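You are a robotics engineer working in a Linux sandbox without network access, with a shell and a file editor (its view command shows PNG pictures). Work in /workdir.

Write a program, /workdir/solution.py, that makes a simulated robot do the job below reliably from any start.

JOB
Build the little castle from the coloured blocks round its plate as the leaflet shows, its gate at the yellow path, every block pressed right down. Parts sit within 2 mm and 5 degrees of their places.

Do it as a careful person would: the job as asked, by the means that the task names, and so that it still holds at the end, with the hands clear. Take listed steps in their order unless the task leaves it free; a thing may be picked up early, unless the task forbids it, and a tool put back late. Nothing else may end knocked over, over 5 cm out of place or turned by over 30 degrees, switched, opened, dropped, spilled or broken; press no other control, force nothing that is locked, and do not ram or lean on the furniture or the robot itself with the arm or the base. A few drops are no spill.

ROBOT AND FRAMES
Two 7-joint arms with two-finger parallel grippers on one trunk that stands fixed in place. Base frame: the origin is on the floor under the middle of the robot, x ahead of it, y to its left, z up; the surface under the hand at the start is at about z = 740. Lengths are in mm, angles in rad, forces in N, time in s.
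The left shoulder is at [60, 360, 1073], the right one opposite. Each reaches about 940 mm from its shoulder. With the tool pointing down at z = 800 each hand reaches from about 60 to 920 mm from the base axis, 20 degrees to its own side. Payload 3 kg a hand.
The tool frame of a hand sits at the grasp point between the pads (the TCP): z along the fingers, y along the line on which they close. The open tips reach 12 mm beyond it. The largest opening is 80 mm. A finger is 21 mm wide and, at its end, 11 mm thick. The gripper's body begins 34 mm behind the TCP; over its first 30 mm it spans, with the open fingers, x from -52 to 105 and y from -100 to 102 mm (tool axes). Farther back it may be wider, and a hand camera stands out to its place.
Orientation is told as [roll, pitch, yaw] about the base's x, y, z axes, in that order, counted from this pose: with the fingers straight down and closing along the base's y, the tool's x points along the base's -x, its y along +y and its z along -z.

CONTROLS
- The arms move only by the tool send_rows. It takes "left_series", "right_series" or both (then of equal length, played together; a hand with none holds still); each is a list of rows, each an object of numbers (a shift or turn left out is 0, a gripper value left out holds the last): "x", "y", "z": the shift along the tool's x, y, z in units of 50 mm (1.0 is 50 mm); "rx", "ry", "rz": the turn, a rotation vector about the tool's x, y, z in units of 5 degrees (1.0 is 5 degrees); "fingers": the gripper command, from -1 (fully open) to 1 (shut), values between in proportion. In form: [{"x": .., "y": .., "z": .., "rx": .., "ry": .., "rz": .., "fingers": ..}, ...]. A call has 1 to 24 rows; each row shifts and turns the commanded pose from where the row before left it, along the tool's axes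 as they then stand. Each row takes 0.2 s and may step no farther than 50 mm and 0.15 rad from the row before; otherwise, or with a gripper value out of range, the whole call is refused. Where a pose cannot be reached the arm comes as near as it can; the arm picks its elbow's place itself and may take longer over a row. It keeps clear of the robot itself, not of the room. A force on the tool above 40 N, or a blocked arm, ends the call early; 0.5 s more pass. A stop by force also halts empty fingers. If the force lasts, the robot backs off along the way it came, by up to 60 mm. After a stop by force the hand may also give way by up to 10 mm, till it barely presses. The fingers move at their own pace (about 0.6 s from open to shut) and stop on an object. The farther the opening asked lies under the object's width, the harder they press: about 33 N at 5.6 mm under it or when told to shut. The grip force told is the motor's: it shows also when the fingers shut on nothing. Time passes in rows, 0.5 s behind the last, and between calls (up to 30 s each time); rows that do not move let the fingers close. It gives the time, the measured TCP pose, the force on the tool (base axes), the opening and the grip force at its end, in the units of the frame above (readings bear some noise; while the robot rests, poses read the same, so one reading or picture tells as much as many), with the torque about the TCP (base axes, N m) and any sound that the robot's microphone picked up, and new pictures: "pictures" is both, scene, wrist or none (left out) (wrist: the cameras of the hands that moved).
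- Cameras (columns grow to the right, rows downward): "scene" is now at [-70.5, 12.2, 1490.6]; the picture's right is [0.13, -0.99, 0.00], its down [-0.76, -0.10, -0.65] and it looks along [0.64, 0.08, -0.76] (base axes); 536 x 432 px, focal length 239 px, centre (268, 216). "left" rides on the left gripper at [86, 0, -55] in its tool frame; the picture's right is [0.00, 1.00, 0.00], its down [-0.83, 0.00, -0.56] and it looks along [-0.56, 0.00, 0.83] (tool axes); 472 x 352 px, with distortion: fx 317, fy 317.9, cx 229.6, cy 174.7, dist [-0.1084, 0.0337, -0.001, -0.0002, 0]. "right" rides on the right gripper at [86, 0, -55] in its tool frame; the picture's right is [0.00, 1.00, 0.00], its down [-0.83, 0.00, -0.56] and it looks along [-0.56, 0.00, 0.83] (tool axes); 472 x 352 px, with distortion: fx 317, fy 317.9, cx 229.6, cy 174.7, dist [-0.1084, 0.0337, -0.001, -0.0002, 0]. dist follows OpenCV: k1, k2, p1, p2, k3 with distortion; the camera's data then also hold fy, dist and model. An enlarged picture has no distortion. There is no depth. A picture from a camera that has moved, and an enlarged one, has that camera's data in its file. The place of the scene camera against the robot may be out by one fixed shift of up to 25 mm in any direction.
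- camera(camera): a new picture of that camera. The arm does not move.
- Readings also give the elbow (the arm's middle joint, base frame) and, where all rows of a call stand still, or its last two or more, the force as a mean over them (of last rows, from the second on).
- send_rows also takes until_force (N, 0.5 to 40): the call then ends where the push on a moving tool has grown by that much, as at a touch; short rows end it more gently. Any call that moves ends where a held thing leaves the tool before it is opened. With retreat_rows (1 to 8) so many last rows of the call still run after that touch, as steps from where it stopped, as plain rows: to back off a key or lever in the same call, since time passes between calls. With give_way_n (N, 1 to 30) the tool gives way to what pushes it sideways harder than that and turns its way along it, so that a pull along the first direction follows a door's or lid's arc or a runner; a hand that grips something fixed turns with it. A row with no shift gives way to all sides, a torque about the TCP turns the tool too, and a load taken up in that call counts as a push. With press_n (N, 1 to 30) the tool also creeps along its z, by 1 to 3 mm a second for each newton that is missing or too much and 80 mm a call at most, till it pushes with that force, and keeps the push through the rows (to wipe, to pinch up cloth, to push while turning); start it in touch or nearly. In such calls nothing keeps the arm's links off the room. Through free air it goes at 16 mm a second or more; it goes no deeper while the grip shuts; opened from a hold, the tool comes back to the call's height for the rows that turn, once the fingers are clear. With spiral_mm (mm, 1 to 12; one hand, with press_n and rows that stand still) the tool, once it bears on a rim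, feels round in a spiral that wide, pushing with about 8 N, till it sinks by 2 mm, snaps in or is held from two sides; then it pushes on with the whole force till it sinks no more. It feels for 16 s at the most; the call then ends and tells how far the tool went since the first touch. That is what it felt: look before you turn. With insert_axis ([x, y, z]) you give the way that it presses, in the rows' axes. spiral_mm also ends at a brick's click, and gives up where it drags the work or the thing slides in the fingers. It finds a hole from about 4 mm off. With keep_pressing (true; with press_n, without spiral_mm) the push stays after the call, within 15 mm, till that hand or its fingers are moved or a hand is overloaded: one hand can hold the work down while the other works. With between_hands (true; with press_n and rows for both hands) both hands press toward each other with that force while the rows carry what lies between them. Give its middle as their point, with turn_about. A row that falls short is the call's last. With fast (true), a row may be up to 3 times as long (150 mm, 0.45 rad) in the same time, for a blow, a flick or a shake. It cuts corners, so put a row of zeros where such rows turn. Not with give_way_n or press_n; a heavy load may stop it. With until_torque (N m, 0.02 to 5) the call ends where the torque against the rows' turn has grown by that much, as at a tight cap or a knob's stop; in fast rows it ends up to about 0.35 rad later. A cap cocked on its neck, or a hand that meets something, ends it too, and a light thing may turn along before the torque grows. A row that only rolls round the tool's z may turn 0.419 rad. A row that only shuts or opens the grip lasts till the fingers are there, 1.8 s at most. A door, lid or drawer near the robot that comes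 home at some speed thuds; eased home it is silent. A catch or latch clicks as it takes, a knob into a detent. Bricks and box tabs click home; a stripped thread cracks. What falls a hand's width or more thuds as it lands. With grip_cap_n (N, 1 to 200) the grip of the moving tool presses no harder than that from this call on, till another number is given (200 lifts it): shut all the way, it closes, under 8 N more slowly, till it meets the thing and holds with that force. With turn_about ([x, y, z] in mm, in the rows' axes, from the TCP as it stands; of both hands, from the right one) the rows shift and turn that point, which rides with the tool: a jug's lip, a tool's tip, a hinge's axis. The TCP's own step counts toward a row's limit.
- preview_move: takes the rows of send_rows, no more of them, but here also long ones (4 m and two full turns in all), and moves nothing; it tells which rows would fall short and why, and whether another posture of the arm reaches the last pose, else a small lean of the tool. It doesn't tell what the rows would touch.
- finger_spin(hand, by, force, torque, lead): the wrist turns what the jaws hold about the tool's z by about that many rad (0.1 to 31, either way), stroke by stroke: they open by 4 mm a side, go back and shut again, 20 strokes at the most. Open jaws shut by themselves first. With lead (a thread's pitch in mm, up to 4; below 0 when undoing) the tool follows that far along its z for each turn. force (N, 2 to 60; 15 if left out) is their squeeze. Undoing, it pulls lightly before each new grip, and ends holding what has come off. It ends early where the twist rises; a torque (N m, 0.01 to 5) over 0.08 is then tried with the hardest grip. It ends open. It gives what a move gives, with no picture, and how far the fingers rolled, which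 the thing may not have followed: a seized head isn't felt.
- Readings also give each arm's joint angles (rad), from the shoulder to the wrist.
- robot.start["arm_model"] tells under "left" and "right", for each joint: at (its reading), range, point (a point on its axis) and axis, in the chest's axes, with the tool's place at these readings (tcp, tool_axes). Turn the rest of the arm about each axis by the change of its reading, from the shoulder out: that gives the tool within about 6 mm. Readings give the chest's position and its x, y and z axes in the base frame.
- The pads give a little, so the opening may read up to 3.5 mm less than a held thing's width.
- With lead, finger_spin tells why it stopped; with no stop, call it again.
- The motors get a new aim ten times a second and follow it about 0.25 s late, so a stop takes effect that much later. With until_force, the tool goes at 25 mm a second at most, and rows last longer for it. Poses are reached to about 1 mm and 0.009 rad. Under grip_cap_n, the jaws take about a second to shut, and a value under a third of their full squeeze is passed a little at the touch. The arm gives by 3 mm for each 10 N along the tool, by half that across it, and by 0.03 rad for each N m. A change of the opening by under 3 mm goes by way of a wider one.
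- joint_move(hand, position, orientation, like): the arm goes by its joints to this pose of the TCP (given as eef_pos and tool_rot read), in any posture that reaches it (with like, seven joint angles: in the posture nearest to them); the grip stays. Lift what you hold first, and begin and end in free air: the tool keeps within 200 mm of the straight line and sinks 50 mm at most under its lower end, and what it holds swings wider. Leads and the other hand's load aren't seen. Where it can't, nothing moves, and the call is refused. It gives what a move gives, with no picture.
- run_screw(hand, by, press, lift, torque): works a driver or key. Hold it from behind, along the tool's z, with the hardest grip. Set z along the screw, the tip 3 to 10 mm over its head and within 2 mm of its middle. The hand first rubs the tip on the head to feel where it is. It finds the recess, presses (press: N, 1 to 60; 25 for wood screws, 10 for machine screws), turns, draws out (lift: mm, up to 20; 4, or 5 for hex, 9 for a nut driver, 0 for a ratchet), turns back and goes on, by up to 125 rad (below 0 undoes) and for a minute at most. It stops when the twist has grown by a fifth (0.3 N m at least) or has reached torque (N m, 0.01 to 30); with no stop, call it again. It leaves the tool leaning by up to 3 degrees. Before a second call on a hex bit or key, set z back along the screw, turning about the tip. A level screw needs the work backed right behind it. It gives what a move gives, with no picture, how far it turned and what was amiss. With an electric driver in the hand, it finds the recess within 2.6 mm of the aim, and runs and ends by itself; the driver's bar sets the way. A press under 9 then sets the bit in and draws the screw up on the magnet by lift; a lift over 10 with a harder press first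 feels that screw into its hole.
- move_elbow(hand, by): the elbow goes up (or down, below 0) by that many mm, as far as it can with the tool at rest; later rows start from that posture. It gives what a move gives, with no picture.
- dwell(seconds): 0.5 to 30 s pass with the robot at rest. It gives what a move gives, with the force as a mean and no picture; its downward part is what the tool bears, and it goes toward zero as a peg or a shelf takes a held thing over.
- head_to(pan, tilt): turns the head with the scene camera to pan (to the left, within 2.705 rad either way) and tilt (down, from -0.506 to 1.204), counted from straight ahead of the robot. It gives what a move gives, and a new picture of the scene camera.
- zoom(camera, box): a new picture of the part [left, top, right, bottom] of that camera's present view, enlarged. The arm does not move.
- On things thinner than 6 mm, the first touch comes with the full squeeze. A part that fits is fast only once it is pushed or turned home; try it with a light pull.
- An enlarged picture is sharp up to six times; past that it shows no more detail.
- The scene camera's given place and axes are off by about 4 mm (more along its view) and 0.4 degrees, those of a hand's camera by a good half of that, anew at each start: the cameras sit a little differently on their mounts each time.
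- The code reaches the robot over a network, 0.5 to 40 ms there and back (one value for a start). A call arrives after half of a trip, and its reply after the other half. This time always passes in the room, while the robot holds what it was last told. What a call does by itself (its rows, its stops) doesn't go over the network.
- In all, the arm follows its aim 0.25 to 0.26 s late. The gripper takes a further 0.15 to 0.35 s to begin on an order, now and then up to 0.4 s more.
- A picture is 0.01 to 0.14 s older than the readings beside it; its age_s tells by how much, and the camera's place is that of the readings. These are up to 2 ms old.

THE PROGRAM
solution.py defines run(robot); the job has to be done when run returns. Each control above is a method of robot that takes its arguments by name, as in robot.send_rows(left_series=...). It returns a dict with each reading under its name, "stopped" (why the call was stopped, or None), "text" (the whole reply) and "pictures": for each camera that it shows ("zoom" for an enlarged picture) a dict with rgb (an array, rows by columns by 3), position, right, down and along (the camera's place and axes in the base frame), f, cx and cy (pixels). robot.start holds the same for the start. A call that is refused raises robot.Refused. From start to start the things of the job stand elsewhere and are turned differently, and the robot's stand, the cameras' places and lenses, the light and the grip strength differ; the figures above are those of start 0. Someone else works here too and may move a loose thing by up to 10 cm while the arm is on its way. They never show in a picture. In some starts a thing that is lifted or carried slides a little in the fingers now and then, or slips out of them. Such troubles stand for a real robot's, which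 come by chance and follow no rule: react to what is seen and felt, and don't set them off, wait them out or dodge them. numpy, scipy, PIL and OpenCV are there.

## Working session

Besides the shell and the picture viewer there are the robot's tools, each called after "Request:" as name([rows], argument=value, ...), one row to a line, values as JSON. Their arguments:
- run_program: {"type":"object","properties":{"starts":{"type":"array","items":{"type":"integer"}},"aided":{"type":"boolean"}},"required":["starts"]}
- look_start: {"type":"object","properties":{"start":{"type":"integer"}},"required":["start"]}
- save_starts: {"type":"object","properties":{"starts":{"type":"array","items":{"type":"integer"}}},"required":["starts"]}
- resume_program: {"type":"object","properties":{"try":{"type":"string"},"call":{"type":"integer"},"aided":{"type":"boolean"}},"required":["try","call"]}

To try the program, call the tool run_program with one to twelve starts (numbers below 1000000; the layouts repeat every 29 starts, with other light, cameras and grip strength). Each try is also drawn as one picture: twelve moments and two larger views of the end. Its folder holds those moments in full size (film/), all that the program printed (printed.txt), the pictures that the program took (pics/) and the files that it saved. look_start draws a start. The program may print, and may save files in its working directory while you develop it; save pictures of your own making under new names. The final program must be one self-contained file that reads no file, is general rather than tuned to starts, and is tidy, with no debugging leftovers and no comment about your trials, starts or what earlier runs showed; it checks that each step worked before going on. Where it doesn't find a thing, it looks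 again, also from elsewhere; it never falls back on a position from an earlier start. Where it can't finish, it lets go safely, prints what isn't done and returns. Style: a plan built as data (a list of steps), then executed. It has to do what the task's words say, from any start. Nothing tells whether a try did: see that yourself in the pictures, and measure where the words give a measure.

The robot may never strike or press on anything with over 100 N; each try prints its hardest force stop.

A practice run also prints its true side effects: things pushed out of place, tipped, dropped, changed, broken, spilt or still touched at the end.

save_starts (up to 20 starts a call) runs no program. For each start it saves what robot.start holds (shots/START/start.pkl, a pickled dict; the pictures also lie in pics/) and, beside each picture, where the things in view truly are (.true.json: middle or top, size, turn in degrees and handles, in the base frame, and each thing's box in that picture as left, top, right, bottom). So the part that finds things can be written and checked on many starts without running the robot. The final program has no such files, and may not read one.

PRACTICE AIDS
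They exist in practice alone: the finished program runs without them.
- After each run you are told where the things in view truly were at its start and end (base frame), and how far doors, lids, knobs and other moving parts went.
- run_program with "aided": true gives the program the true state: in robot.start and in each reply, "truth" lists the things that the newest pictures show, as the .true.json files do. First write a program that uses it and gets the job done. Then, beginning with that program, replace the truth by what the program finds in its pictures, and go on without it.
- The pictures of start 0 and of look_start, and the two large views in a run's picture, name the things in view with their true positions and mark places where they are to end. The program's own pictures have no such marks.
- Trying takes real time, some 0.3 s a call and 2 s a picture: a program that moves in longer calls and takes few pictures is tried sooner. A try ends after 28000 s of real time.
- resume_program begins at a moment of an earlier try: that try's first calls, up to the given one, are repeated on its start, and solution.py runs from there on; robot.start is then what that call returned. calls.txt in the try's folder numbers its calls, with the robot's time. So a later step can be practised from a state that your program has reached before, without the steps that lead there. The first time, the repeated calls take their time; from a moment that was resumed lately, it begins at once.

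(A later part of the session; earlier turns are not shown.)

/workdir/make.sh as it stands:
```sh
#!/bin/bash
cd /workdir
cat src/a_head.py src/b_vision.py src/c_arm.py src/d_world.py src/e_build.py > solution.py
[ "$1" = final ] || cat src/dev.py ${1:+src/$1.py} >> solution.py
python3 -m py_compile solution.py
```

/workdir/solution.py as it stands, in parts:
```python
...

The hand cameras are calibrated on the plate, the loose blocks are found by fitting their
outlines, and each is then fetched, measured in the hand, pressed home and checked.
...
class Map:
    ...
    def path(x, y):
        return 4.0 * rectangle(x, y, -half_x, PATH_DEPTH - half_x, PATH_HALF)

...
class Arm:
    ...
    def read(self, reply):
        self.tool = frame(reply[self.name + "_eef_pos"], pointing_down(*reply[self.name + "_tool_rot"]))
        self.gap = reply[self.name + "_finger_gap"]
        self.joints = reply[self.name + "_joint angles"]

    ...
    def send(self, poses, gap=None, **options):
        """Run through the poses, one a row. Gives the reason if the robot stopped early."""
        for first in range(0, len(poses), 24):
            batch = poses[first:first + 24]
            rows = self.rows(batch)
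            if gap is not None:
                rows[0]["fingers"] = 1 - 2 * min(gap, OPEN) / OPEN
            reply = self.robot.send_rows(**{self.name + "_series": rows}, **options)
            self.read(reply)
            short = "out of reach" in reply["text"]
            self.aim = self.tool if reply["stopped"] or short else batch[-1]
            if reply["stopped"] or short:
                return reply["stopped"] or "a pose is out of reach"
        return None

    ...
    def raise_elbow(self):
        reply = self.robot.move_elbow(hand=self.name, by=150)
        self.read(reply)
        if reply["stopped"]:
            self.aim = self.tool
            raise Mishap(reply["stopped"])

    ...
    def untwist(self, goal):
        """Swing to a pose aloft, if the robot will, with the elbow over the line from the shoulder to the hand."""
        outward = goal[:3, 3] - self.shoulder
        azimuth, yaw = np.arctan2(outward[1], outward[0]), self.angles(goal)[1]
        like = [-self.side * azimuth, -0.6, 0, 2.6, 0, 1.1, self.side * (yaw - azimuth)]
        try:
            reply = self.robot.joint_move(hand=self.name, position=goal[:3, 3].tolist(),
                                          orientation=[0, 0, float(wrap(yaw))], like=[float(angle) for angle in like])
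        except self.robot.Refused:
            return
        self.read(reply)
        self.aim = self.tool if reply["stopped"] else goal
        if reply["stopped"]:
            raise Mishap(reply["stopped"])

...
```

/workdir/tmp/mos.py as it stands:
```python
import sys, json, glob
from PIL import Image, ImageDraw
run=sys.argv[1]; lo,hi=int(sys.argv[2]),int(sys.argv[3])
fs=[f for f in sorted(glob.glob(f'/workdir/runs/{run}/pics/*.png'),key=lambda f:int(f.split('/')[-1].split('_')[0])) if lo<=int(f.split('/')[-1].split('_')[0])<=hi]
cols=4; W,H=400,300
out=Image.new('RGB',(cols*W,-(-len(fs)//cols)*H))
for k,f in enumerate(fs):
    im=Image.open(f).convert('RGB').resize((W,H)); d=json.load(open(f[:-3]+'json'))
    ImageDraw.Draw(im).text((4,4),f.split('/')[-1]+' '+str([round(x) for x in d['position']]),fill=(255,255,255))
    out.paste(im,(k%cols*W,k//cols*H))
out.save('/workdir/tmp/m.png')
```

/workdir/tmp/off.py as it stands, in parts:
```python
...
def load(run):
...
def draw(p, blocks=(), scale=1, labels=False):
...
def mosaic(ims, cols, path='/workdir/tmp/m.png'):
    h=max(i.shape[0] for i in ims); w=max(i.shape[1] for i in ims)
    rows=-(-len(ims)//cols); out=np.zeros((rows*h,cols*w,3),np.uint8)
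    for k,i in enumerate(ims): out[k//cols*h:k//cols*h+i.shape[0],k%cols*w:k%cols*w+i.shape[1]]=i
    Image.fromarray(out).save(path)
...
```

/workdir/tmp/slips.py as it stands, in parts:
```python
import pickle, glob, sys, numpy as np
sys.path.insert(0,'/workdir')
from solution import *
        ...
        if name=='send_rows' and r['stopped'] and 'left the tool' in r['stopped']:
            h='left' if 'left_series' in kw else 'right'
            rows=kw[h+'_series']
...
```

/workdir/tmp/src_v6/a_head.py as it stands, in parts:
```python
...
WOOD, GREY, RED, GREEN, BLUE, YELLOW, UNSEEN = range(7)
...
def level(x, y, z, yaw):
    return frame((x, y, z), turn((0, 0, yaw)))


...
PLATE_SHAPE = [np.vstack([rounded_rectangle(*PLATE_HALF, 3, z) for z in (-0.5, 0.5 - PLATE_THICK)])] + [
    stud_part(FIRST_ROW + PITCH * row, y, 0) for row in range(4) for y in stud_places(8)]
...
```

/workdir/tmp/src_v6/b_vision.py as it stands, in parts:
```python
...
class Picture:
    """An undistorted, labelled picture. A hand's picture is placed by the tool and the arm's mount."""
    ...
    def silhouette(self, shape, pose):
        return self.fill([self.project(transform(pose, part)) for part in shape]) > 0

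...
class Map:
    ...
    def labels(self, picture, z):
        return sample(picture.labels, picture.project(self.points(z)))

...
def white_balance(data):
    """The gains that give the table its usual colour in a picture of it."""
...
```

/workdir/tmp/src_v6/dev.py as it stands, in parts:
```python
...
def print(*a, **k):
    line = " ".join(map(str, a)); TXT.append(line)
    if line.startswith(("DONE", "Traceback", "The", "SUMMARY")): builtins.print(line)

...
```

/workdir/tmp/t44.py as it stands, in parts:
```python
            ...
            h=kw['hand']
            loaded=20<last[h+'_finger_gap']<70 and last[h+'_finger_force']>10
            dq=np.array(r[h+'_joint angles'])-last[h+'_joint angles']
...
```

```bash
cd /workdir; cat > tmp/edge.py <<'E'
import pickle, glob, sys, numpy as np
sys.path.insert(0,'/workdir')
from solution import *
np.set_printoptions(precision=0,suppress=True)
allm=[];H=[]
for d in sorted(glob.glob('runs/03[025]*/log.pkl')):
    log=pickle.load(open(d,'rb'))
    txt=open(d.replace('log.pkl','dev.txt')).read().split('\n')
    plate=[l for l in txt if l.startswith('calibrate')]
    if not plate: continue
    pl=np.array(plate[0].split('plate [')[1].split(']')[0].split()[:2],float)
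    last=log[0][2]; out=[]
    for i,(name,kw,r) in enumerate(log):
        if isinstance(r,str): continue
        if name=='send_rows':
            h='left' if 'left_series' in kw else 'right'
            if last[h+'_finger_force']>10 and last[h+'_finger_gap']>25 and r[h+'_finger_force']>10:
                a,b=np.array(last[h+'_eef_pos']),np.array(r[h+'_eef_pos']); n=len(kw[h+'_series'])
                for s in (np.arange(n)+1)/n:
                    p=a+(b-a)*s*s*(3-2*s); allm.append((p[0]-pl[0],p[1]-pl[1],p[2]))
                if b[0]-pl[0]<-50 and b[0]<a[0]-8: out.append((i,h[0],(a-[*pl,0]),(b-[*pl,0])))
        if name in('send_rows','joint_move','move_elbow'): last=r
    print(d.split('/')[1],pl,*[f"\n     {o[0]} {o[1]} {o[2]} -> {o[3]}" for o in out])
A=np.array(allm)
for x in (-150,-120,-90,-60,-45): print(x,(A[:,0]<x).mean().round(4))
print(np.percentile(A[:,2]-776,[10,25,50,75,90,99]))
E
python3 tmp/edge.py; grep -h "load True" runs/03[02]*/dev.txt | sed 's/.*shift \[//; s/\] pitch//; s/|.*//' | awk '{if ($3>2||$3<-2||$4>2||$4<-2||$1>2||$1<-2) print}' | sort -k3 -n | tail -40
```

```text
030_start106 [ 588. -110.] 
     61 l [ 10. 185. 850.] -> [-54. 219. 851.] 
     546 r [   1. -449.  850.] -> [ -78. -418. 1070.]
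030_start295 [ 438. -160.]
030_start304 [ 538. -110.] 
     392 r [  2. -40. 970.] -> [ -53. -103.  970.]
030_start333 [ 538. -110.] 
     198 r [ 64. 115. 901.] -> [ -81.   17. 1069.] 
     494 r [  2. -43. 971.] -> [ -52. -107.  972.]
030_start336 [588. -60.]
030_start380 [ 488. -160.] 
     465 r [-38. 115. 985.] -> [ -56.  100. 1072.]
030_start414 [ 488. -160.]
030_start422 [538. -60.]
030_start447 [588. -60.] 
     284 l [-36.  51. 901.] -> [-145.  132. 1070.]
030_start500 [ 488. -160.] 
     595 r [ -39.  116. 1020.] -> [ -56.  101. 1070.]
030_start96 [ 538. -110.] 
     415 r [  20. -117.  973.] -> [ -53. -105.  972.]
032_start336 [588. -60.]
032_start447 [588. -60.]
032_start479 [588. -10.] 
     295 r [  56. -204.  836.] -> [ -66. -210.  838.]
032_start584 [588. -60.]
032_start587 [ 488. -160.] 
     466 r [ -13. -482.  849.] -> [ -55. -454.  920.]
032_start589 [ 538. -110.] 
     423 r [  20. -118.  970.] -> [ -52. -106.  970.]
032_start590 [ 588. -110.]
032_start591 [588. -60.]
032_start594 [ 538. -110.] 
     429 r [  1. -41. 972.] -> [ -54. -104.  972.]
032_start595 [588. -10.]
032_start596 [538. -60.]
032_start599 [ 588. -110.] 
     62 l [  7. 190. 881.] -> [-55. 323. 880.]
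035_start646 [ 488. -160.] 
     73 r [-111.  147.  850.] -> [-125.  133.  881.] 
     385 r [  90. -399.  970.] -> [-72.  74. 970.]
-150 0.0
-120 0.0002
-90 0.0053
-60 0.0172
-45 0.0315
[ 25.  54.  90. 128. 159. 223.]
 1.4   0.   -0.54 -4.8 
 0.42  0.   -0.09 -2.6 
0.75 0.   0.03 -3.3 
-1.39  0.    1.87 6.8 
-3.08  0.    1.93 3.6 
-1.78  0.    2.11 -0.2 
0.16 0.   2.15 0.2 
1.57 0.   2.23 0.3 
-0.67  0.    2.26 0.7 
0.56 0.   2.28 -0.0 
-0.57  0.    2.44 -0.7 
-5.43  0.    3.27 -8.7 
0.39 0.   3.47 -2.8 
5.24 0.   3.87 -10.5 
0.37 0.   4.43 7.7 
-3.67  0.    5.79 4.7 
0.46 0.   7.36 -0.0 
1.08 0.   7.63 -0.3 
0.4 0.  9.1 -0.3 
-0.09  0.   11.74 1.0 
-0.67  0.   17.29 2.5 
 0.54  0.   25.35 -3.7 
```

```bash
cd /workdir; ./make.sh final; cmp solution.py runs/034_start640/solution.py && echo same; sed -n 85,104p src/e_build.py; python3 -m pyflakes solution.py 2>&1 | head; awk 'length>120' solution.py | wc -l; grep -n "#" solution.py | grep -v "^[0-9]*:# ---" | cut -c1-170
```

```text
same
    end = half_length(studs) - 12
    spots = {0: [(0, y, z) for y in (-8, 0, 8) for z in (8, 20, 32)] if studs <= 2 else [],
             1: [(x, 0, z) for x in (0, end, -end) for z in (8, 20, 32)],
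             2: [(x, y, HEIGHT / 2) for x in stud_places(studs) for y in (-3, 3)]}
    grasps = []
    for axis, sign, angle in itertools.product(range(3), (1, -1), np.radians(np.arange(0, 360, 7.5))):
        closing = sign * np.eye(3)[axis]
        along = turn(closing * angle) @ np.eye(3)[axis - 1]
        rotation = np.c_[cross(closing, along), closing, along]
        grasps += [frame(spot - PAD_CENTRE * along, rotation) for spot in spots[axis]]
    return np.array(grasps)


def above_table(studs, pose):
    """Which of any_grasps come from above and keep the hand off the table, with the block at this pose."""
    heights, hand = pose[2] @ any_grasps(studs), hand_spheres(round(WIDTH))
    lowest = (heights[:, :3] @ hand[:, :3].T + heights[:, 3:] - hand[:, 3]).min(1)
    return (lowest > TABLE_Z + 2) & (-heights[:, 2] > np.cos(STEEPEST))


python3.13: No module named pyflakes
0
16:# What a pixel shows.
19:GUISES = {RED: [RED], GREEN: [GREEN, YELLOW], BLUE: [BLUE], YELLOW: [YELLOW]}  # in the table's warm glow
20:PATH_GUISES = [YELLOW, WOOD]  # in glare
22:WOOD_CHROMA = (0.17, 0.48)  # redness and yellowness of the table in white light
23:BLEACHED_RIM = 3.5  # so much of a block's edge may lose its colour in glare or grazing light
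25:# Seen from the path, columns 0..7 run left to right and rows 0..3 front to back.
26:# A slot names the first stud that its block covers and the way that the block runs from there.
48:# A block's frame lies in the middle of its underside: x along it, z toward the studs.
55:# The plate's frame lies in the middle of its top face: x away from the path, y to the left.
62:# The leaflet's frame lies in the middle of its lower edge: x toward its back.
65:PAD_CENTRE = 3.5    # along the tool's z
67:GRIP_HEIGHT = 36.0  # of the TCP in a block: the fingertips clear the studs of the course below
68:HOVER = 75.0        # above a grasp or a seat, where the hand looks before it goes down
69:DRAG = 90.0         # how far a block that can't be grasped is slid
70:MARGIN = 70.0       # from the table's edge to where a block may be put
73:MOVES, MISHAPS = 30, 10  # allowed for one slot
80:SETBACKS = (Mishap, ValueError, cv2.error)  # the latter two: pictures that give a fit nothing to work on
169:# A shape is a list of convex parts, each given by its vertices.
256:        self.examined = False  # from close by and from all sides
432:# A shape seen in a picture: relative(values) is its pose in the camera's frame, inside and outside are
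433:# the labels at its outline, and screen holds what may hide it. A block's colour ends somewhere between
434:# two outlines: leeway is 1 for the inner one and -1 for the outer one.
506:    best = (70, load.pose)  # with less of an outline than this, it is taken to sit as before
844:STEEPEST = 1.3  # lean of the tool
845:ALOFT = 1070.0  # at this height a hand near its shoulder is far from all on the table
847:# stretch: from the shoulder; bend: how far the hand is from folding outward; roll: from the middle of its range.
888:        self.load = None  # the block in the fingers, posed in the tool's frame
889:        self.held_gap = OPEN  # the opening with which it was taken
1074:ASIDE, BEHIND = 710.0, 510.0  # how far from the plate's middle the arms may go
1076:# Views in search of the plate: the head's pan and tilt, then the hand's pitch.
1078:# Views of the plate for calibration: yaw from the way out of the shoulder, pitch, distance.
1080:# Rounds of views of the table, as places in the plate's frame. The later ones serve if a block is missing.
1084:# Views of a block that has fallen: yaw from the middle of the wrist's range, pitch.
1095:        self.table = None  # its outline
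1097:        self.bumps = []  # grips on the way to which the hand met something
1331:# An arm takes a block with the tool at grasp (in the block's frame), its fingers this far open
1332:# beforehand, and brings it to the pose goal.
```

Request:
run_program(starts=[20,21,22,23,24,25,26,27,28], aided=false)

```text
start 20: the program ran to its end; ended at 313 s after 111 calls; force stops 0; side effects: none; picture: runs/037_start20/film.png
truly, at the start (base frame, mm): three-stud castle block middle [758.0, 139.0, 769.0], turned -62.0 degrees; three-stud castle block middle [514.0, -583.0, 769.0], turned 138.0 degrees; three-stud castle block middle [607.0, -362.0, 769.0], turned -102.0 degrees; three-stud castle block middle [667.0, 275.0, 769.0], turned 32.0 degrees; two-stud castle block middle [490.0, -388.0, 769.0], turned -70.0 degrees; two-stud castle block middle [788.0, 5.0, 769.0], turned -107.0 degrees; one-stud castle block middle [579.0, 153.0, 769.0], turned 100.0 degrees; one-stud castle block middle [804.0, -266.0, 769.0], turned -54.0 degrees; two-stud castle block middle [674.0, 129.0, 769.0], turned -110.0 degrees; two-stud castle block middle [559.0, -489.0, 769.0], turned -22.0 degrees; four-stud castle block middle [769.0, -393.0, 769.0], turned -109.0 degrees; two-stud castle block middle [575.0, 80.0, 769.0], turned -77.0 degrees; two-stud castle block middle [721.0, -200.0, 769.0], turned -65.0 degrees; one-stud castle block middle [717.0, -277.0, 769.0], turned -69.0 degrees; one-stud castle block middle [484.0, 114.0, 769.0], turned 129.0 degrees; two-stud castle block middle [891.0, 225.0, 769.0], turned -121.0 degrees
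truly, at the end (base frame, mm): three-stud castle block middle [758.0, 139.0, 769.0], turned -62.0 degrees; three-stud castle block middle [514.0, -583.0, 769.0], turned 138.0 degrees; three-stud castle block middle [607.0, -362.0, 769.0], turned -102.0 degrees; three-stud castle block middle [667.0, 275.0, 769.0], turned 32.0 degrees; two-stud castle block middle [490.0, -388.0, 769.0], turned -70.0 degrees; two-stud castle block middle [788.0, 5.0, 769.0], turned -107.0 degrees; one-stud castle block middle [579.0, 153.0, 769.0], turned 100.0 degrees; one-stud castle block middle [804.0, -266.0, 769.0], turned -54.0 degrees; two-stud castle block middle [674.0, 129.0, 769.0], turned -110.0 degrees; two-stud castle block middle [559.0, -489.0, 769.0], turned -22.0 degrees; four-stud castle block middle [769.0, -393.0, 769.0], turned -109.0 degrees; two-stud castle block middle [575.0, 80.0, 769.0], turned -77.0 degrees; two-stud castle block middle [721.0, -200.0, 769.0], turned -65.0 degrees; one-stud castle block middle [717.0, -277.0, 769.0], turned -69.0 degrees; one-stud castle block middle [484.0, 114.0, 769.0], turned 129.0 degrees; two-stud castle block middle [891.0, 225.0, 769.0], turned -121.0 degrees
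Step 2, blue 3-stud block: the plate is not to be seen.
Step 2, blue 3-stud block: the plate is not to be seen.
Step 2, blue 3-stud block: the plate is not to be seen.
Step 2, blue 3-stud block: the plate is not to be seen.
Step 2, blue 3-stud block: the plate is not to be seen.
Step 2, blue 3-stud block: the plate is not to be seen.
Step 2, blue 3-stud block: the plate is not to be seen.
Step 2, blue 3-stud block: the plate is not to be seen.
Step 2, blue 3-stud block: the plate is not to be seen.
Step 2, blue 3-stud block: the plate is not to be seen.
Not done: step 2, blue 3-stud block.
Not done: step 2, blue 3-stud block.
Not done: step 3, red 3-stud block.
Not done: step 3, red 3-stud block.
Not done: step 4, green 1-stud block.
Not done: step 4, green 1-stud block.
Not done: step 4, yellow 2-stud block.
Not done: step 4, yellow 2-stud block.
Not done: step 5, green 2-stud block.
Not done: step 5, green 2-stud block.
Not done: step 6, red 4-stud block.
Not done: step 7, blue 2-stud block.
Not done: step 7, blue 2-stud block.
Not done: step 8, yellow 1-stud block.
Not done: step 8, yellow 2-stud block.
Not done: step 8, yellow 1-stud block.
Not done: step 9, red 1-stud block.

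start 21: the program ran to its end; ended at 1089 s after 565 calls; force stops 0; side effects: none; picture: runs/037_start21/film.png
truly, at the start (base frame, mm): three-stud castle block middle [683.0, 194.0, 769.0], turned -105.0 degrees; three-stud castle block middle [681.0, -418.0, 769.0], turned -152.0 degrees; three-stud castle block middle [503.0, -260.0, 769.0], turned -98.0 degrees; three-stud castle block middle [450.0, 341.0, 769.0], turned 39.0 degrees; two-stud castle block middle [384.0, -259.0, 769.0], turned -58.0 degrees; two-stud castle block middle [663.0, 77.0, 769.0], turned 69.0 degrees; one-stud castle block middle [386.0, 139.0, 769.0], turned -69.0 degrees; one-stud castle block middle [723.0, -40.0, 769.0], turned -160.0 degrees; two-stud castle block middle [560.0, 206.0, 769.0], turned -103.0 degrees; two-stud castle block middle [502.0, -427.0, 769.0], turned -55.0 degrees; four-stud castle block middle [713.0, -268.0, 769.0], turned -82.0 degrees; two-stud castle block middle [499.0, 179.0, 769.0], turned -84.0 degrees; two-stud castle block middle [613.0, -92.0, 769.0], turned -59.0 degrees; one-stud castle block middle [676.0, -161.0, 769.0], turned -82.0 degrees; one-stud castle block middle [371.0, 230.0, 769.0], turned -95.0 degrees; two-stud castle block middle [744.0, 318.0, 769.0], turned -132.0 degrees
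truly, at the end (base frame, mm): three-stud castle block middle [516.0, 56.0, 778.0], turned -180.0 degrees; three-stud castle block middle [517.0, -175.0, 778.0], turned -180.0 degrees; three-stud castle block middle [451.0, -142.0, 778.0], turned -90.0 degrees; three-stud castle block middle [450.0, 23.0, 778.0], turned 90.0 degrees; two-stud castle block middle [467.0, -175.0, 818.0], turned -180.0 degrees; two-stud castle block middle [451.0, -60.0, 898.0], turned 90.0 degrees; one-stud castle block middle [549.0, 56.0, 818.0], turned 0.0 degrees; one-stud castle block middle [550.0, -175.0, 818.0], turned -180.0 degrees; two-stud castle block middle [451.0, 6.0, 818.0], turned 90.0 degrees; two-stud castle block middle [451.0, -126.0, 818.0], turned -90.0 degrees; four-stud castle block middle [451.0, -60.0, 858.0], turned 90.0 degrees; two-stud castle block middle [450.0, 39.0, 858.0], turned -90.0 degrees; two-stud castle block middle [451.0, -159.0, 858.0], turned -90.0 degrees; one-stud castle block middle [451.0, -175.0, 898.0], turned -180.0 degrees; one-stud castle block middle [450.0, 56.0, 898.0], turned -90.0 degrees; two-stud castle block middle [467.0, 56.0, 818.0], turned -180.0 degrees
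Step 7, blue 2-stud block: stopped in row 5 (left hand): the held thing left the tool; the commanded pose is now the measured one.

start 22: the program ran to its end; ended at 1107 s after 574 calls; force stops 0; side effects: none; picture: runs/037_start22/film.png
truly, at the start (base frame, mm): three-stud castle block middle [654.0, 252.0, 769.0], turned -79.0 degrees; three-stud castle block middle [626.0, -403.0, 769.0], turned -27.0 degrees; three-stud castle block middle [463.0, -235.0, 769.0], turned -102.0 degrees; three-stud castle block middle [510.0, 361.0, 769.0], turned -14.0 degrees; two-stud castle block middle [380.0, -220.0, 769.0], turned -70.0 degrees; two-stud castle block middle [608.0, 148.0, 769.0], turned -78.0 degrees; one-stud castle block middle [364.0, 179.0, 769.0], turned -100.0 degrees; one-stud castle block middle [615.0, -68.0, 769.0], turned -84.0 degrees; two-stud castle block middle [544.0, 247.0, 769.0], turned -75.0 degrees; two-stud castle block middle [401.0, -362.0, 769.0], turned -41.0 degrees; four-stud castle block middle [613.0, -248.0, 769.0], turned -90.0 degrees; two-stud castle block middle [464.0, 171.0, 769.0], turned -89.0 degrees; two-stud castle block middle [595.0, 27.0, 769.0], turned -49.0 degrees; one-stud castle block middle [548.0, -187.0, 769.0], turned -89.0 degrees; one-stud castle block middle [405.0, 283.0, 769.0], turned 15.0 degrees; two-stud castle block middle [719.0, 277.0, 769.0], turned -107.0 degrees
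truly, at the end (base frame, mm): three-stud castle block middle [467.0, -125.0, 778.0], turned 0.0 degrees; three-stud castle block middle [401.0, -92.0, 778.0], turned -90.0 degrees; three-stud castle block middle [400.0, 73.0, 778.0], turned -90.0 degrees; two-stud castle block middle [417.0, -125.0, 818.0], turned 0.0 degrees; two-stud castle block middle [417.0, 106.0, 818.0], turned 0.0 degrees; one-stud castle block middle [499.0, 106.0, 818.0], turned -180.0 degrees; one-stud castle block middle [500.0, -125.0, 818.0], turned -90.0 degrees; two-stud castle block middle [400.0, 56.0, 818.0], turned -90.0 degrees; two-stud castle block middle [401.0, -76.0, 818.0], turned -90.0 degrees; four-stud castle block middle [401.0, -10.0, 858.0], turned -90.0 degrees; two-stud castle block middle [400.0, 89.0, 858.0], turned -90.0 degrees; two-stud castle block middle [401.0, -109.0, 858.0], turned -90.0 degrees; one-stud castle block middle [401.0, -125.0, 898.0], turned 0.0 degrees; one-stud castle block middle [400.0, 106.0, 898.0], turned 0.0 degrees; two-stud castle block middle [401.0, -10.0, 898.0], turned -90.0 degrees; one-stud castle block middle [400.0, 106.0, 938.0], turned -90.0 degrees
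Step 5, green 2-stud block: the block, or something near it, is not where it was.

start 23: the program ran to its end; ended at 1338 s after 689 calls; force stops 0; side effects: none; picture: runs/037_start23/film.png
truly, at the start (base frame, mm): three-stud castle block middle [822.0, 231.0, 769.0], turned -76.0 degrees; three-stud castle block middle [744.0, -386.0, 769.0], turned -160.0 degrees; three-stud castle block middle [626.0, -283.0, 769.0], turned -101.0 degrees; three-stud castle block middle [616.0, 421.0, 769.0], turned 28.0 degrees; two-stud castle block middle [546.0, -205.0, 769.0], turned 109.0 degrees; two-stud castle block middle [737.0, 97.0, 769.0], turned -126.0 degrees; one-stud castle block middle [529.0, 222.0, 769.0], turned -76.0 degrees; one-stud castle block middle [717.0, -16.0, 769.0], turned 152.0 degrees; two-stud castle block middle [725.0, 215.0, 769.0], turned -118.0 degrees; two-stud castle block middle [628.0, -376.0, 769.0], turned 177.0 degrees; four-stud castle block middle [794.0, -207.0, 769.0], turned -104.0 degrees; two-stud castle block middle [590.0, 240.0, 769.0], turned -98.0 degrees; two-stud castle block middle [779.0, -27.0, 769.0], turned -100.0 degrees; one-stud castle block middle [705.0, -204.0, 769.0], turned -73.0 degrees; one-stud castle block middle [698.0, 292.0, 769.0], turned 90.0 degrees; two-stud castle block middle [710.0, 421.0, 769.0], turned -77.0 degrees
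truly, at the end (base frame, mm): three-stud castle block middle [616.0, -125.0, 778.0], turned -180.0 degrees; three-stud castle block middle [551.0, -92.0, 778.0], turned -90.0 degrees; three-stud castle block middle [551.0, 73.0, 778.0], turned 90.0 degrees; two-stud castle block middle [567.0, -125.0, 818.0], turned 0.0 degrees; two-stud castle block middle [551.0, -10.0, 898.0], turned -90.0 degrees; one-stud castle block middle [649.0, -125.0, 818.0], turned -180.0 degrees; two-stud castle block middle [551.0, 56.0, 818.0], turned -90.0 degrees; two-stud castle block middle [551.0, -76.0, 818.0], turned 90.0 degrees; four-stud castle block middle [551.0, -10.0, 858.0], turned -90.0 degrees; two-stud castle block middle [551.0, 89.0, 858.0], turned -90.0 degrees; two-stud castle block middle [551.0, -109.0, 858.0], turned -90.0 degrees; one-stud castle block middle [551.0, -125.0, 898.0], turned -90.0 degrees; one-stud castle block middle [551.0, 106.0, 898.0], turned 90.0 degrees; two-stud castle block middle [567.0, 106.0, 818.0], turned 0.0 degrees; one-stud castle block middle [551.0, 105.0, 938.0], turned -90.0 degrees
Step 2, blue 3-stud block: stopped in row 1 (left hand): the held thing left the tool; the commanded pose is now the measured one.
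Step 4, yellow 2-stud block: the fingers did not close on the block.
Step 5, green 2-stud block: stopped in row 16 (right hand): the held thing left the tool; the commanded pose is now the measured one.

start 24: the program ran to its end; ended at 1077 s after 560 calls; force stops 0; side effects: none; picture: runs/037_start24/film.png
truly, at the start (base frame, mm): three-stud castle block middle [704.0, 133.0, 769.0], turned -97.0 degrees; three-stud castle block middle [565.0, -576.0, 769.0], turned -12.0 degrees; three-stud castle block middle [518.0, -348.0, 769.0], turned -111.0 degrees; three-stud castle block middle [528.0, 313.0, 769.0], turned 31.0 degrees; two-stud castle block middle [415.0, -307.0, 769.0], turned -100.0 degrees; two-stud castle block middle [719.0, -72.0, 769.0], turned -93.0 degrees; one-stud castle block middle [398.0, 114.0, 769.0], turned -37.0 degrees; one-stud castle block middle [681.0, -201.0, 769.0], turned -154.0 degrees; two-stud castle block middle [580.0, 151.0, 769.0], turned -88.0 degrees; two-stud castle block middle [498.0, -496.0, 769.0], turned -25.0 degrees; four-stud castle block middle [673.0, -337.0, 769.0], turned -115.0 degrees; two-stud castle block middle [492.0, 135.0, 769.0], turned -59.0 degrees; two-stud castle block middle [605.0, -48.0, 769.0], turned -102.0 degrees; one-stud castle block middle [593.0, -303.0, 769.0], turned -101.0 degrees; one-stud castle block middle [433.0, 268.0, 769.0], turned -47.0 degrees; two-stud castle block middle [727.0, 254.0, 769.0], turned -137.0 degrees
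truly, at the end (base frame, mm): three-stud castle block middle [517.0, -225.0, 778.0], turned 0.0 degrees; three-stud castle block middle [451.0, -192.0, 778.0], turned -90.0 degrees; three-stud castle block middle [451.0, -27.0, 778.0], turned 90.0 degrees; two-stud castle block middle [467.0, -225.0, 818.0], turned -180.0 degrees; two-stud castle block middle [451.0, -110.0, 898.0], turned -90.0 degrees; one-stud castle block middle [550.0, -225.0, 818.0], turned -180.0 degrees; two-stud castle block middle [451.0, -44.0, 818.0], turned -90.0 degrees; two-stud castle block middle [451.0, -176.0, 818.0], turned 90.0 degrees; four-stud castle block middle [451.0, -110.0, 858.0], turned -90.0 degrees; two-stud castle block middle [451.0, -11.0, 858.0], turned -90.0 degrees; two-stud castle block middle [451.0, -209.0, 858.0], turned -90.0 degrees; one-stud castle block middle [451.0, -225.0, 898.0], turned -90.0 degrees; one-stud castle block middle [450.0, 6.0, 898.0], turned -90.0 degrees; two-stud castle block middle [467.0, 6.0, 818.0], turned -180.0 degrees; one-stud castle block middle [451.0, 6.0, 938.0], turned -90.0 degrees
Step 2, blue 3-stud block: the block, or something near it, is not where it was.

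start 25: the program ran to its end; ended at 912 s after 486 calls; force stops 0; side effects: none; picture: runs/037_start25/film.png
truly, at the start (base frame, mm): three-stud castle block middle [721.0, 205.0, 769.0], turned -88.0 degrees; three-stud castle block middle [663.0, -395.0, 769.0], turned 53.0 degrees; three-stud castle block middle [505.0, -244.0, 769.0], turned -94.0 degrees; three-stud castle block middle [534.0, 370.0, 769.0], turned 12.0 degrees; two-stud castle block middle [393.0, -251.0, 769.0], turned -85.0 degrees; two-stud castle block middle [621.0, 94.0, 769.0], turned -46.0 degrees; one-stud castle block middle [407.0, 202.0, 769.0], turned -42.0 degrees; one-stud castle block middle [643.0, -67.0, 769.0], turned -26.0 degrees; two-stud castle block middle [565.0, 201.0, 769.0], turned -99.0 degrees; two-stud castle block middle [537.0, -390.0, 769.0], turned -49.0 degrees; four-stud castle block middle [664.0, -235.0, 769.0], turned -107.0 degrees; two-stud castle block middle [487.0, 219.0, 769.0], turned -65.0 degrees; two-stud castle block middle [622.0, -7.0, 769.0], turned 173.0 degrees; one-stud castle block middle [583.0, -252.0, 769.0], turned -104.0 degrees; one-stud castle block middle [370.0, 293.0, 769.0], turned 105.0 degrees; two-stud castle block middle [635.0, 292.0, 769.0], turned -66.0 degrees
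truly, at the end (base frame, mm): three-stud castle block middle [517.0, -125.0, 778.0], turned 0.0 degrees; three-stud castle block middle [451.0, -92.0, 778.0], turned -90.0 degrees; three-stud castle block middle [450.0, 73.0, 778.0], turned -90.0 degrees; two-stud castle block middle [467.0, -125.0, 818.0], turned 0.0 degrees; two-stud castle block middle [451.0, -10.0, 898.0], turned -90.0 degrees; one-stud castle block middle [549.0, 106.0, 818.0], turned 0.0 degrees; one-stud castle block middle [550.0, -125.0, 818.0], turned -90.0 degrees; two-stud castle block middle [450.0, 56.0, 818.0], turned -90.0 degrees; two-stud castle block middle [451.0, -76.0, 818.0], turned -90.0 degrees; four-stud castle block middle [451.0, -10.0, 858.0], turned -90.0 degrees; two-stud castle block middle [450.0, 89.0, 858.0], turned -90.0 degrees; two-stud castle block middle [451.0, -109.0, 858.0], turned 90.0 degrees; one-stud castle block middle [451.0, -125.0, 898.0], turned -90.0 degrees; one-stud castle block middle [450.0, 106.0, 898.0], turned 90.0 degrees; two-stud castle block middle [467.0, 106.0, 818.0], turned 0.0 degrees; one-stud castle block middle [450.0, 106.0, 938.0], turned -90.0 degrees

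start 26: the program ran to its end; ended at 875 s after 475 calls; force stops 0; side effects: none; picture: runs/037_start26/film.png
truly, at the start (base frame, mm): three-stud castle block middle [595.0, 257.0, 769.0], turned -82.0 degrees; three-stud castle block middle [457.0, -465.0, 769.0], turned -47.0 degrees; three-stud castle block middle [454.0, -220.0, 769.0], turned -93.0 degrees; three-stud castle block middle [392.0, 399.0, 769.0], turned -2.0 degrees; two-stud castle block middle [367.0, -261.0, 769.0], turned -112.0 degrees; two-stud castle block middle [649.0, 93.0, 769.0], turned -143.0 degrees; one-stud castle block middle [351.0, 240.0, 769.0], turned -96.0 degrees; one-stud castle block middle [671.0, 7.0, 769.0], turned 146.0 degrees; two-stud castle block middle [505.0, 275.0, 769.0], turned -98.0 degrees; two-stud castle block middle [538.0, -369.0, 769.0], turned -27.0 degrees; four-stud castle block middle [639.0, -261.0, 769.0], turned -84.0 degrees; two-stud castle block middle [440.0, 231.0, 769.0], turned -77.0 degrees; two-stud castle block middle [576.0, -73.0, 769.0], turned -105.0 degrees; one-stud castle block middle [634.0, -148.0, 769.0], turned -97.0 degrees; one-stud castle block middle [446.0, 331.0, 769.0], turned -2.0 degrees; two-stud castle block middle [513.0, 405.0, 769.0], turned -136.0 degrees
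truly, at the end (base frame, mm): three-stud castle block middle [466.0, -125.0, 778.0], turned 0.0 degrees; three-stud castle block middle [401.0, -92.0, 778.0], turned -90.0 degrees; three-stud castle block middle [401.0, 73.0, 778.0], turned -90.0 degrees; two-stud castle block middle [417.0, -125.0, 818.0], turned 180.0 degrees; two-stud castle block middle [401.0, -10.0, 898.0], turned -90.0 degrees; one-stud castle block middle [499.0, 106.0, 818.0], turned -90.0 degrees; one-stud castle block middle [499.0, -125.0, 818.0], turned -180.0 degrees; two-stud castle block middle [401.0, 56.0, 818.0], turned -90.0 degrees; two-stud castle block middle [401.0, -76.0, 818.0], turned -90.0 degrees; four-stud castle block middle [401.0, -10.0, 858.0], turned -90.0 degrees; two-stud castle block middle [401.0, 89.0, 858.0], turned -90.0 degrees; two-stud castle block middle [401.0, -109.0, 858.0], turned -90.0 degrees; one-stud castle block middle [401.0, -125.0, 898.0], turned -90.0 degrees; one-stud castle block middle [401.0, 106.0, 898.0], turned 0.0 degrees; two-stud castle block middle [417.0, 106.0, 818.0], turned -180.0 degrees; one-stud castle block middle [401.0, 106.0, 938.0], turned -90.0 degrees

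start 27: the program ran to its end; ended at 1253 s after 651 calls; force stops 0; side effects: none; picture: runs/037_start27/film.png
truly, at the start (base frame, mm): three-stud castle block middle [639.0, 304.0, 769.0], turned -108.0 degrees; three-stud castle block middle [515.0, -439.0, 769.0], turned 25.0 degrees; three-stud castle block middle [501.0, -182.0, 769.0], turned -96.0 degrees; three-stud castle block middle [505.0, 466.0, 769.0], turned 1.0 degrees; two-stud castle block middle [440.0, -215.0, 769.0], turned 89.0 degrees; two-stud castle block middle [641.0, 179.0, 769.0], turned -100.0 degrees; one-stud castle block middle [370.0, 238.0, 769.0], turned -67.0 degrees; one-stud castle block middle [626.0, -90.0, 769.0], turned -111.0 degrees; two-stud castle block middle [574.0, 281.0, 769.0], turned -87.0 degrees; two-stud castle block middle [488.0, -349.0, 769.0], turned -50.0 degrees; four-stud castle block middle [659.0, -241.0, 769.0], turned -85.0 degrees; two-stud castle block middle [500.0, 293.0, 769.0], turned -77.0 degrees; two-stud castle block middle [637.0, 73.0, 769.0], turned -56.0 degrees; one-stud castle block middle [577.0, -189.0, 769.0], turned -96.0 degrees; one-stud castle block middle [375.0, 298.0, 769.0], turned -26.0 degrees; two-stud castle block middle [705.0, 415.0, 769.0], turned -70.0 degrees
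truly, at the end (base frame, mm): three-stud castle block middle [516.0, -75.0, 778.0], turned 0.0 degrees; three-stud castle block middle [451.0, -42.0, 778.0], turned -90.0 degrees; three-stud castle block middle [451.0, 123.0, 778.0], turned 90.0 degrees; two-stud castle block middle [467.0, -75.0, 818.0], turned 0.0 degrees; two-stud castle block middle [451.0, 40.0, 898.0], turned -90.0 degrees; one-stud castle block middle [549.0, 156.0, 818.0], turned 0.0 degrees; one-stud castle block middle [550.0, -75.0, 818.0], turned -90.0 degrees; two-stud castle block middle [451.0, 106.0, 818.0], turned -90.0 degrees; two-stud castle block middle [451.0, -26.0, 818.0], turned -90.0 degrees; four-stud castle block middle [451.0, 40.0, 858.0], turned -90.0 degrees; two-stud castle block middle [451.0, 139.0, 858.0], turned -90.0 degrees; two-stud castle block middle [451.0, -59.0, 858.0], turned -90.0 degrees; one-stud castle block middle [451.0, -75.0, 898.0], turned -90.0 degrees; one-stud castle block middle [451.0, 156.0, 898.0], turned 0.0 degrees; two-stud castle block middle [467.0, 156.0, 818.0], turned 0.0 degrees; one-stud castle block middle [451.0, 156.0, 938.0], turned -90.0 degrees
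Step 3, red 3-stud block: stopped in row 1 (left hand): the held thing left the tool; the commanded pose is now the measured one.
Step 7, blue 2-stud block: stopped in row 7 (left hand): the held thing left the tool; the commanded pose is now the measured one.
Step 8, yellow 2-stud block: stopped in row 2 (left hand): the held thing left the tool; the commanded pose is now the measured one.

start 28: the program ran to its end; ended at 975 s after 509 calls; force stops 0; side effects: none; picture: runs/037_start28/film.png
truly, at the start (base frame, mm): three-stud castle block middle [745.0, 133.0, 769.0], turned -71.0 degrees; three-stud castle block middle [558.0, -626.0, 769.0], turned -27.0 degrees; three-stud castle block middle [560.0, -367.0, 769.0], turned -103.0 degrees; three-stud castle block middle [630.0, 306.0, 769.0], turned 4.0 degrees; two-stud castle block middle [471.0, -350.0, 769.0], turned -75.0 degrees; two-stud castle block middle [729.0, -35.0, 769.0], turned -34.0 degrees; one-stud castle block middle [434.0, 59.0, 769.0], turned -66.0 degrees; one-stud castle block middle [782.0, -258.0, 769.0], turned -47.0 degrees; two-stud castle block middle [603.0, 185.0, 769.0], turned -79.0 degrees; two-stud castle block middle [493.0, -478.0, 769.0], turned -59.0 degrees; four-stud castle block middle [706.0, -278.0, 769.0], turned -85.0 degrees; two-stud castle block middle [540.0, 159.0, 769.0], turned -87.0 degrees; two-stud castle block middle [745.0, -140.0, 769.0], turned -57.0 degrees; one-stud castle block middle [629.0, -281.0, 769.0], turned -92.0 degrees; one-stud castle block middle [516.0, 234.0, 769.0], turned 24.0 degrees; two-stud castle block middle [752.0, 248.0, 769.0], turned -127.0 degrees
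truly, at the end (base frame, mm): three-stud castle block middle [566.0, 6.0, 778.0], turned 0.0 degrees; three-stud castle block middle [566.0, -225.0, 778.0], turned 0.0 degrees; three-stud castle block middle [501.0, -192.0, 778.0], turned -90.0 degrees; three-stud castle block middle [501.0, -27.0, 778.0], turned -90.0 degrees; two-stud castle block middle [517.0, -225.0, 818.0], turned 180.0 degrees; two-stud castle block middle [501.0, -110.0, 898.0], turned -90.0 degrees; one-stud castle block middle [599.0, 6.0, 818.0], turned 0.0 degrees; one-stud castle block middle [599.0, -225.0, 818.0], turned 0.0 degrees; two-stud castle block middle [501.0, -44.0, 818.0], turned -90.0 degrees; two-stud castle block middle [501.0, -176.0, 818.0], turned -90.0 degrees; four-stud castle block middle [501.0, -110.0, 858.0], turned 90.0 degrees; two-stud castle block middle [501.0, -11.0, 858.0], turned -90.0 degrees; two-stud castle block middle [501.0, -209.0, 858.0], turned -90.0 degrees; one-stud castle block middle [501.0, -225.0, 898.0], turned 0.0 degrees; one-stud castle block middle [501.0, 6.0, 898.0], turned 0.0 degrees; two-stud castle block middle [517.0, 6.0, 818.0], turned -180.0 degrees
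```

```bash
cd /workdir; head -14 runs/037_start20/calls.txt; ls runs/037_start20/pics | head -30 | tr '\n' ' '; python3 tmp/mos.py 037_start20 0 20
```

```text
1 1.4 s send_rows
2 5.0 s send_rows
3 6.1 s joint_move
4 8.9 s send_rows
5 10.3 s joint_move
6 11.6 s head_to
7 18.2 s send_rows
8 18.3 s camera
9 21.4 s head_to
10 26.1 s send_rows
11 26.1 s camera
12 29.4 s head_to
13 34.1 s send_rows
14 34.1 s camera
000_left.json 000_left.png 000_right.json 000_right.png 000_scene.json 000_scene.png 008_scene.json 008_scene.png 011_right.json 011_right.png 012_scene.json 012_scene.png 014_right.json 014_right.png 015_scene.json 015_scene.png 017_right.json 017_right.png 020_scene.json 020_scene.png 023_right.json 023_right.png 024_scene.json 024_scene.png 026_right.json 026_right.png 027_scene.json 027_scene.png 029_right.json 029_right.png 
```

View /workdir/tmp/m.png

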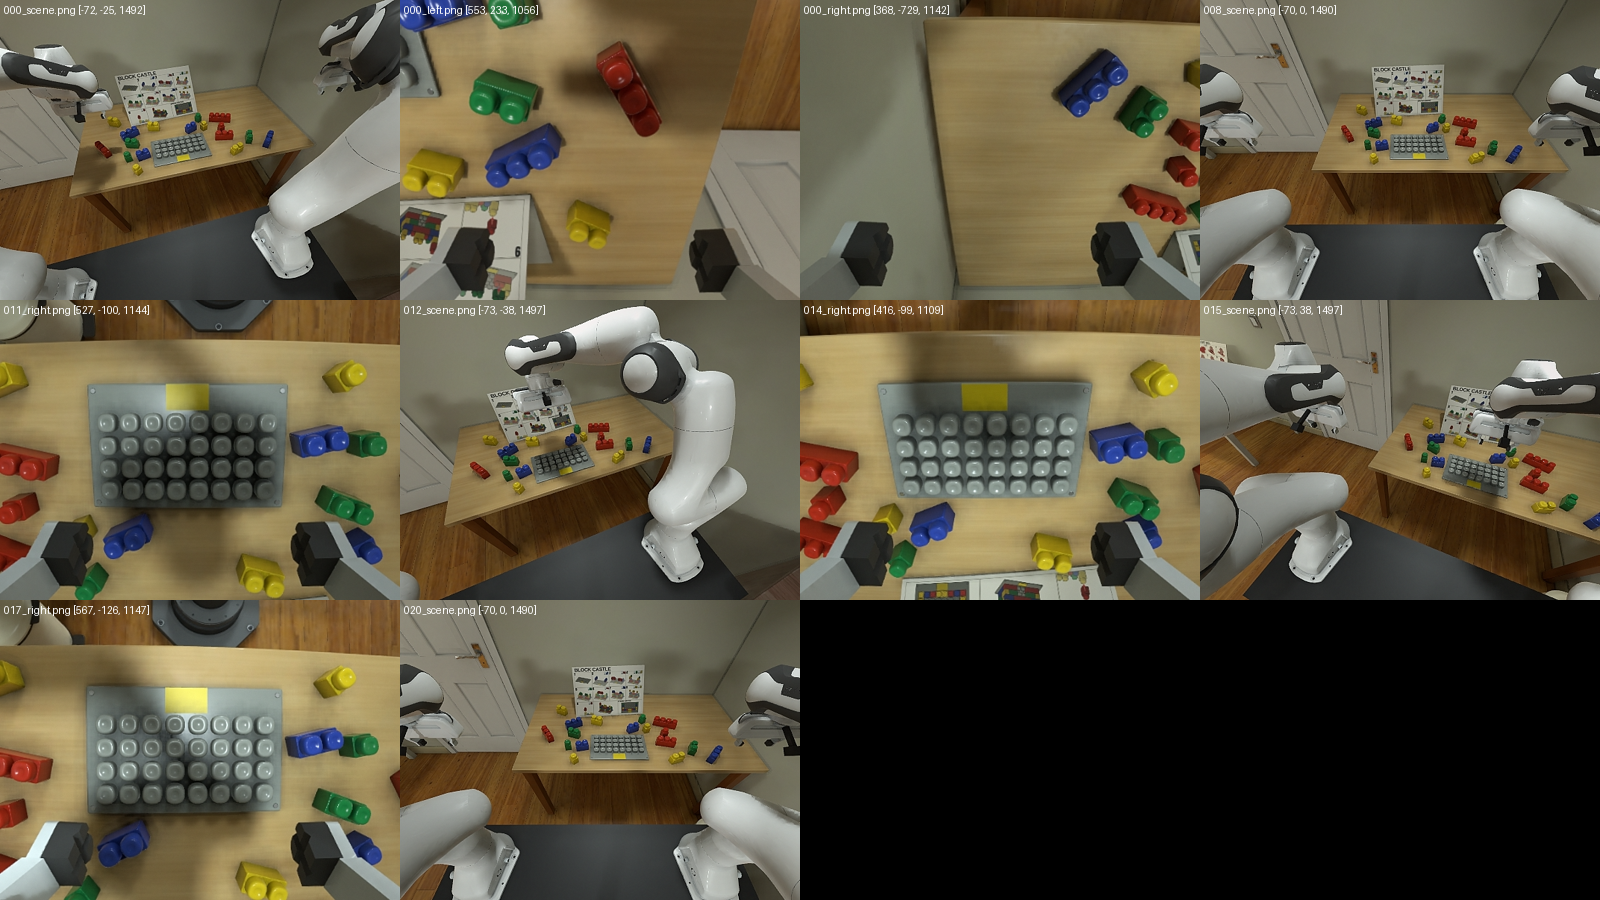

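```bash
cd /workdir; cat > tmp/s20.py <<'E'
import sys; sys.path.insert(0,'/workdir/tmp')
from off import *
np.set_printoptions(precision=2,suppress=True)
def ld(f):
    d=json.load(open(f[:-3]+'json')); d['rgb']=np.array(Image.open(f).convert('RGB')); return d
P='/workdir/runs/037_start20/pics/'
g={h:white_balance(ld(P+f'000_{h}.png')) for h in('left','right','scene')}
print(g)
ims=[]
for n in ('000','011','014','017'):
    p=Picture(ld(P+n+'_right.png'),g['right']); 
    ims+=[draw(p),draw(p,labels=True)]
    print(n,'own gains',white_balance(ld(P+n+'_right.png')))
    if n!='000':
        m=p.silhouette(PLATE_SHAPE,level(538,-110,749,0))
        print(np.bincount(p.labels[m],minlength=7),np.percentile(p.chroma[m],[10,50,90],axis=0).T, np.percentile(p.chroma[(p.labels==WOOD)],[10,50,90],axis=0).T)
mosaic(ims,4)
E
python3 tmp/s20.py
```

```text
{'left': array([0.99, 1.  , 0.95]), 'right': array([0.49, 1.  , 1.07]), 'scene': array([1.01, 1.  , 0.95])}
000 own gains [0.49 1.   1.07]
011 own gains [1.05 1.   0.92]
[    0     0     0 36526     0     0     0] [[-0.78 -0.72 -0.58]
 [-0.03  0.03  0.31]] [[0.15 0.43 0.57]
 [0.31 0.53 0.66]]
014 own gains [1.06 1.   0.92]
[    0     0     0 38416     0     0     0] [[-0.78 -0.73 -0.53]
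 [-0.02  0.03  0.42]] [[0.18 0.43 0.58]
 [0.34 0.55 0.65]]
017 own gains [1.05 1.   0.92]
[  352     0     0 35253     0     0     0] [[-0.78 -0.76 -0.59]
 [-0.04 -0.01  0.33]] [[-0.69  0.33  0.48]
 [ 0.29  0.5   0.64]]
```

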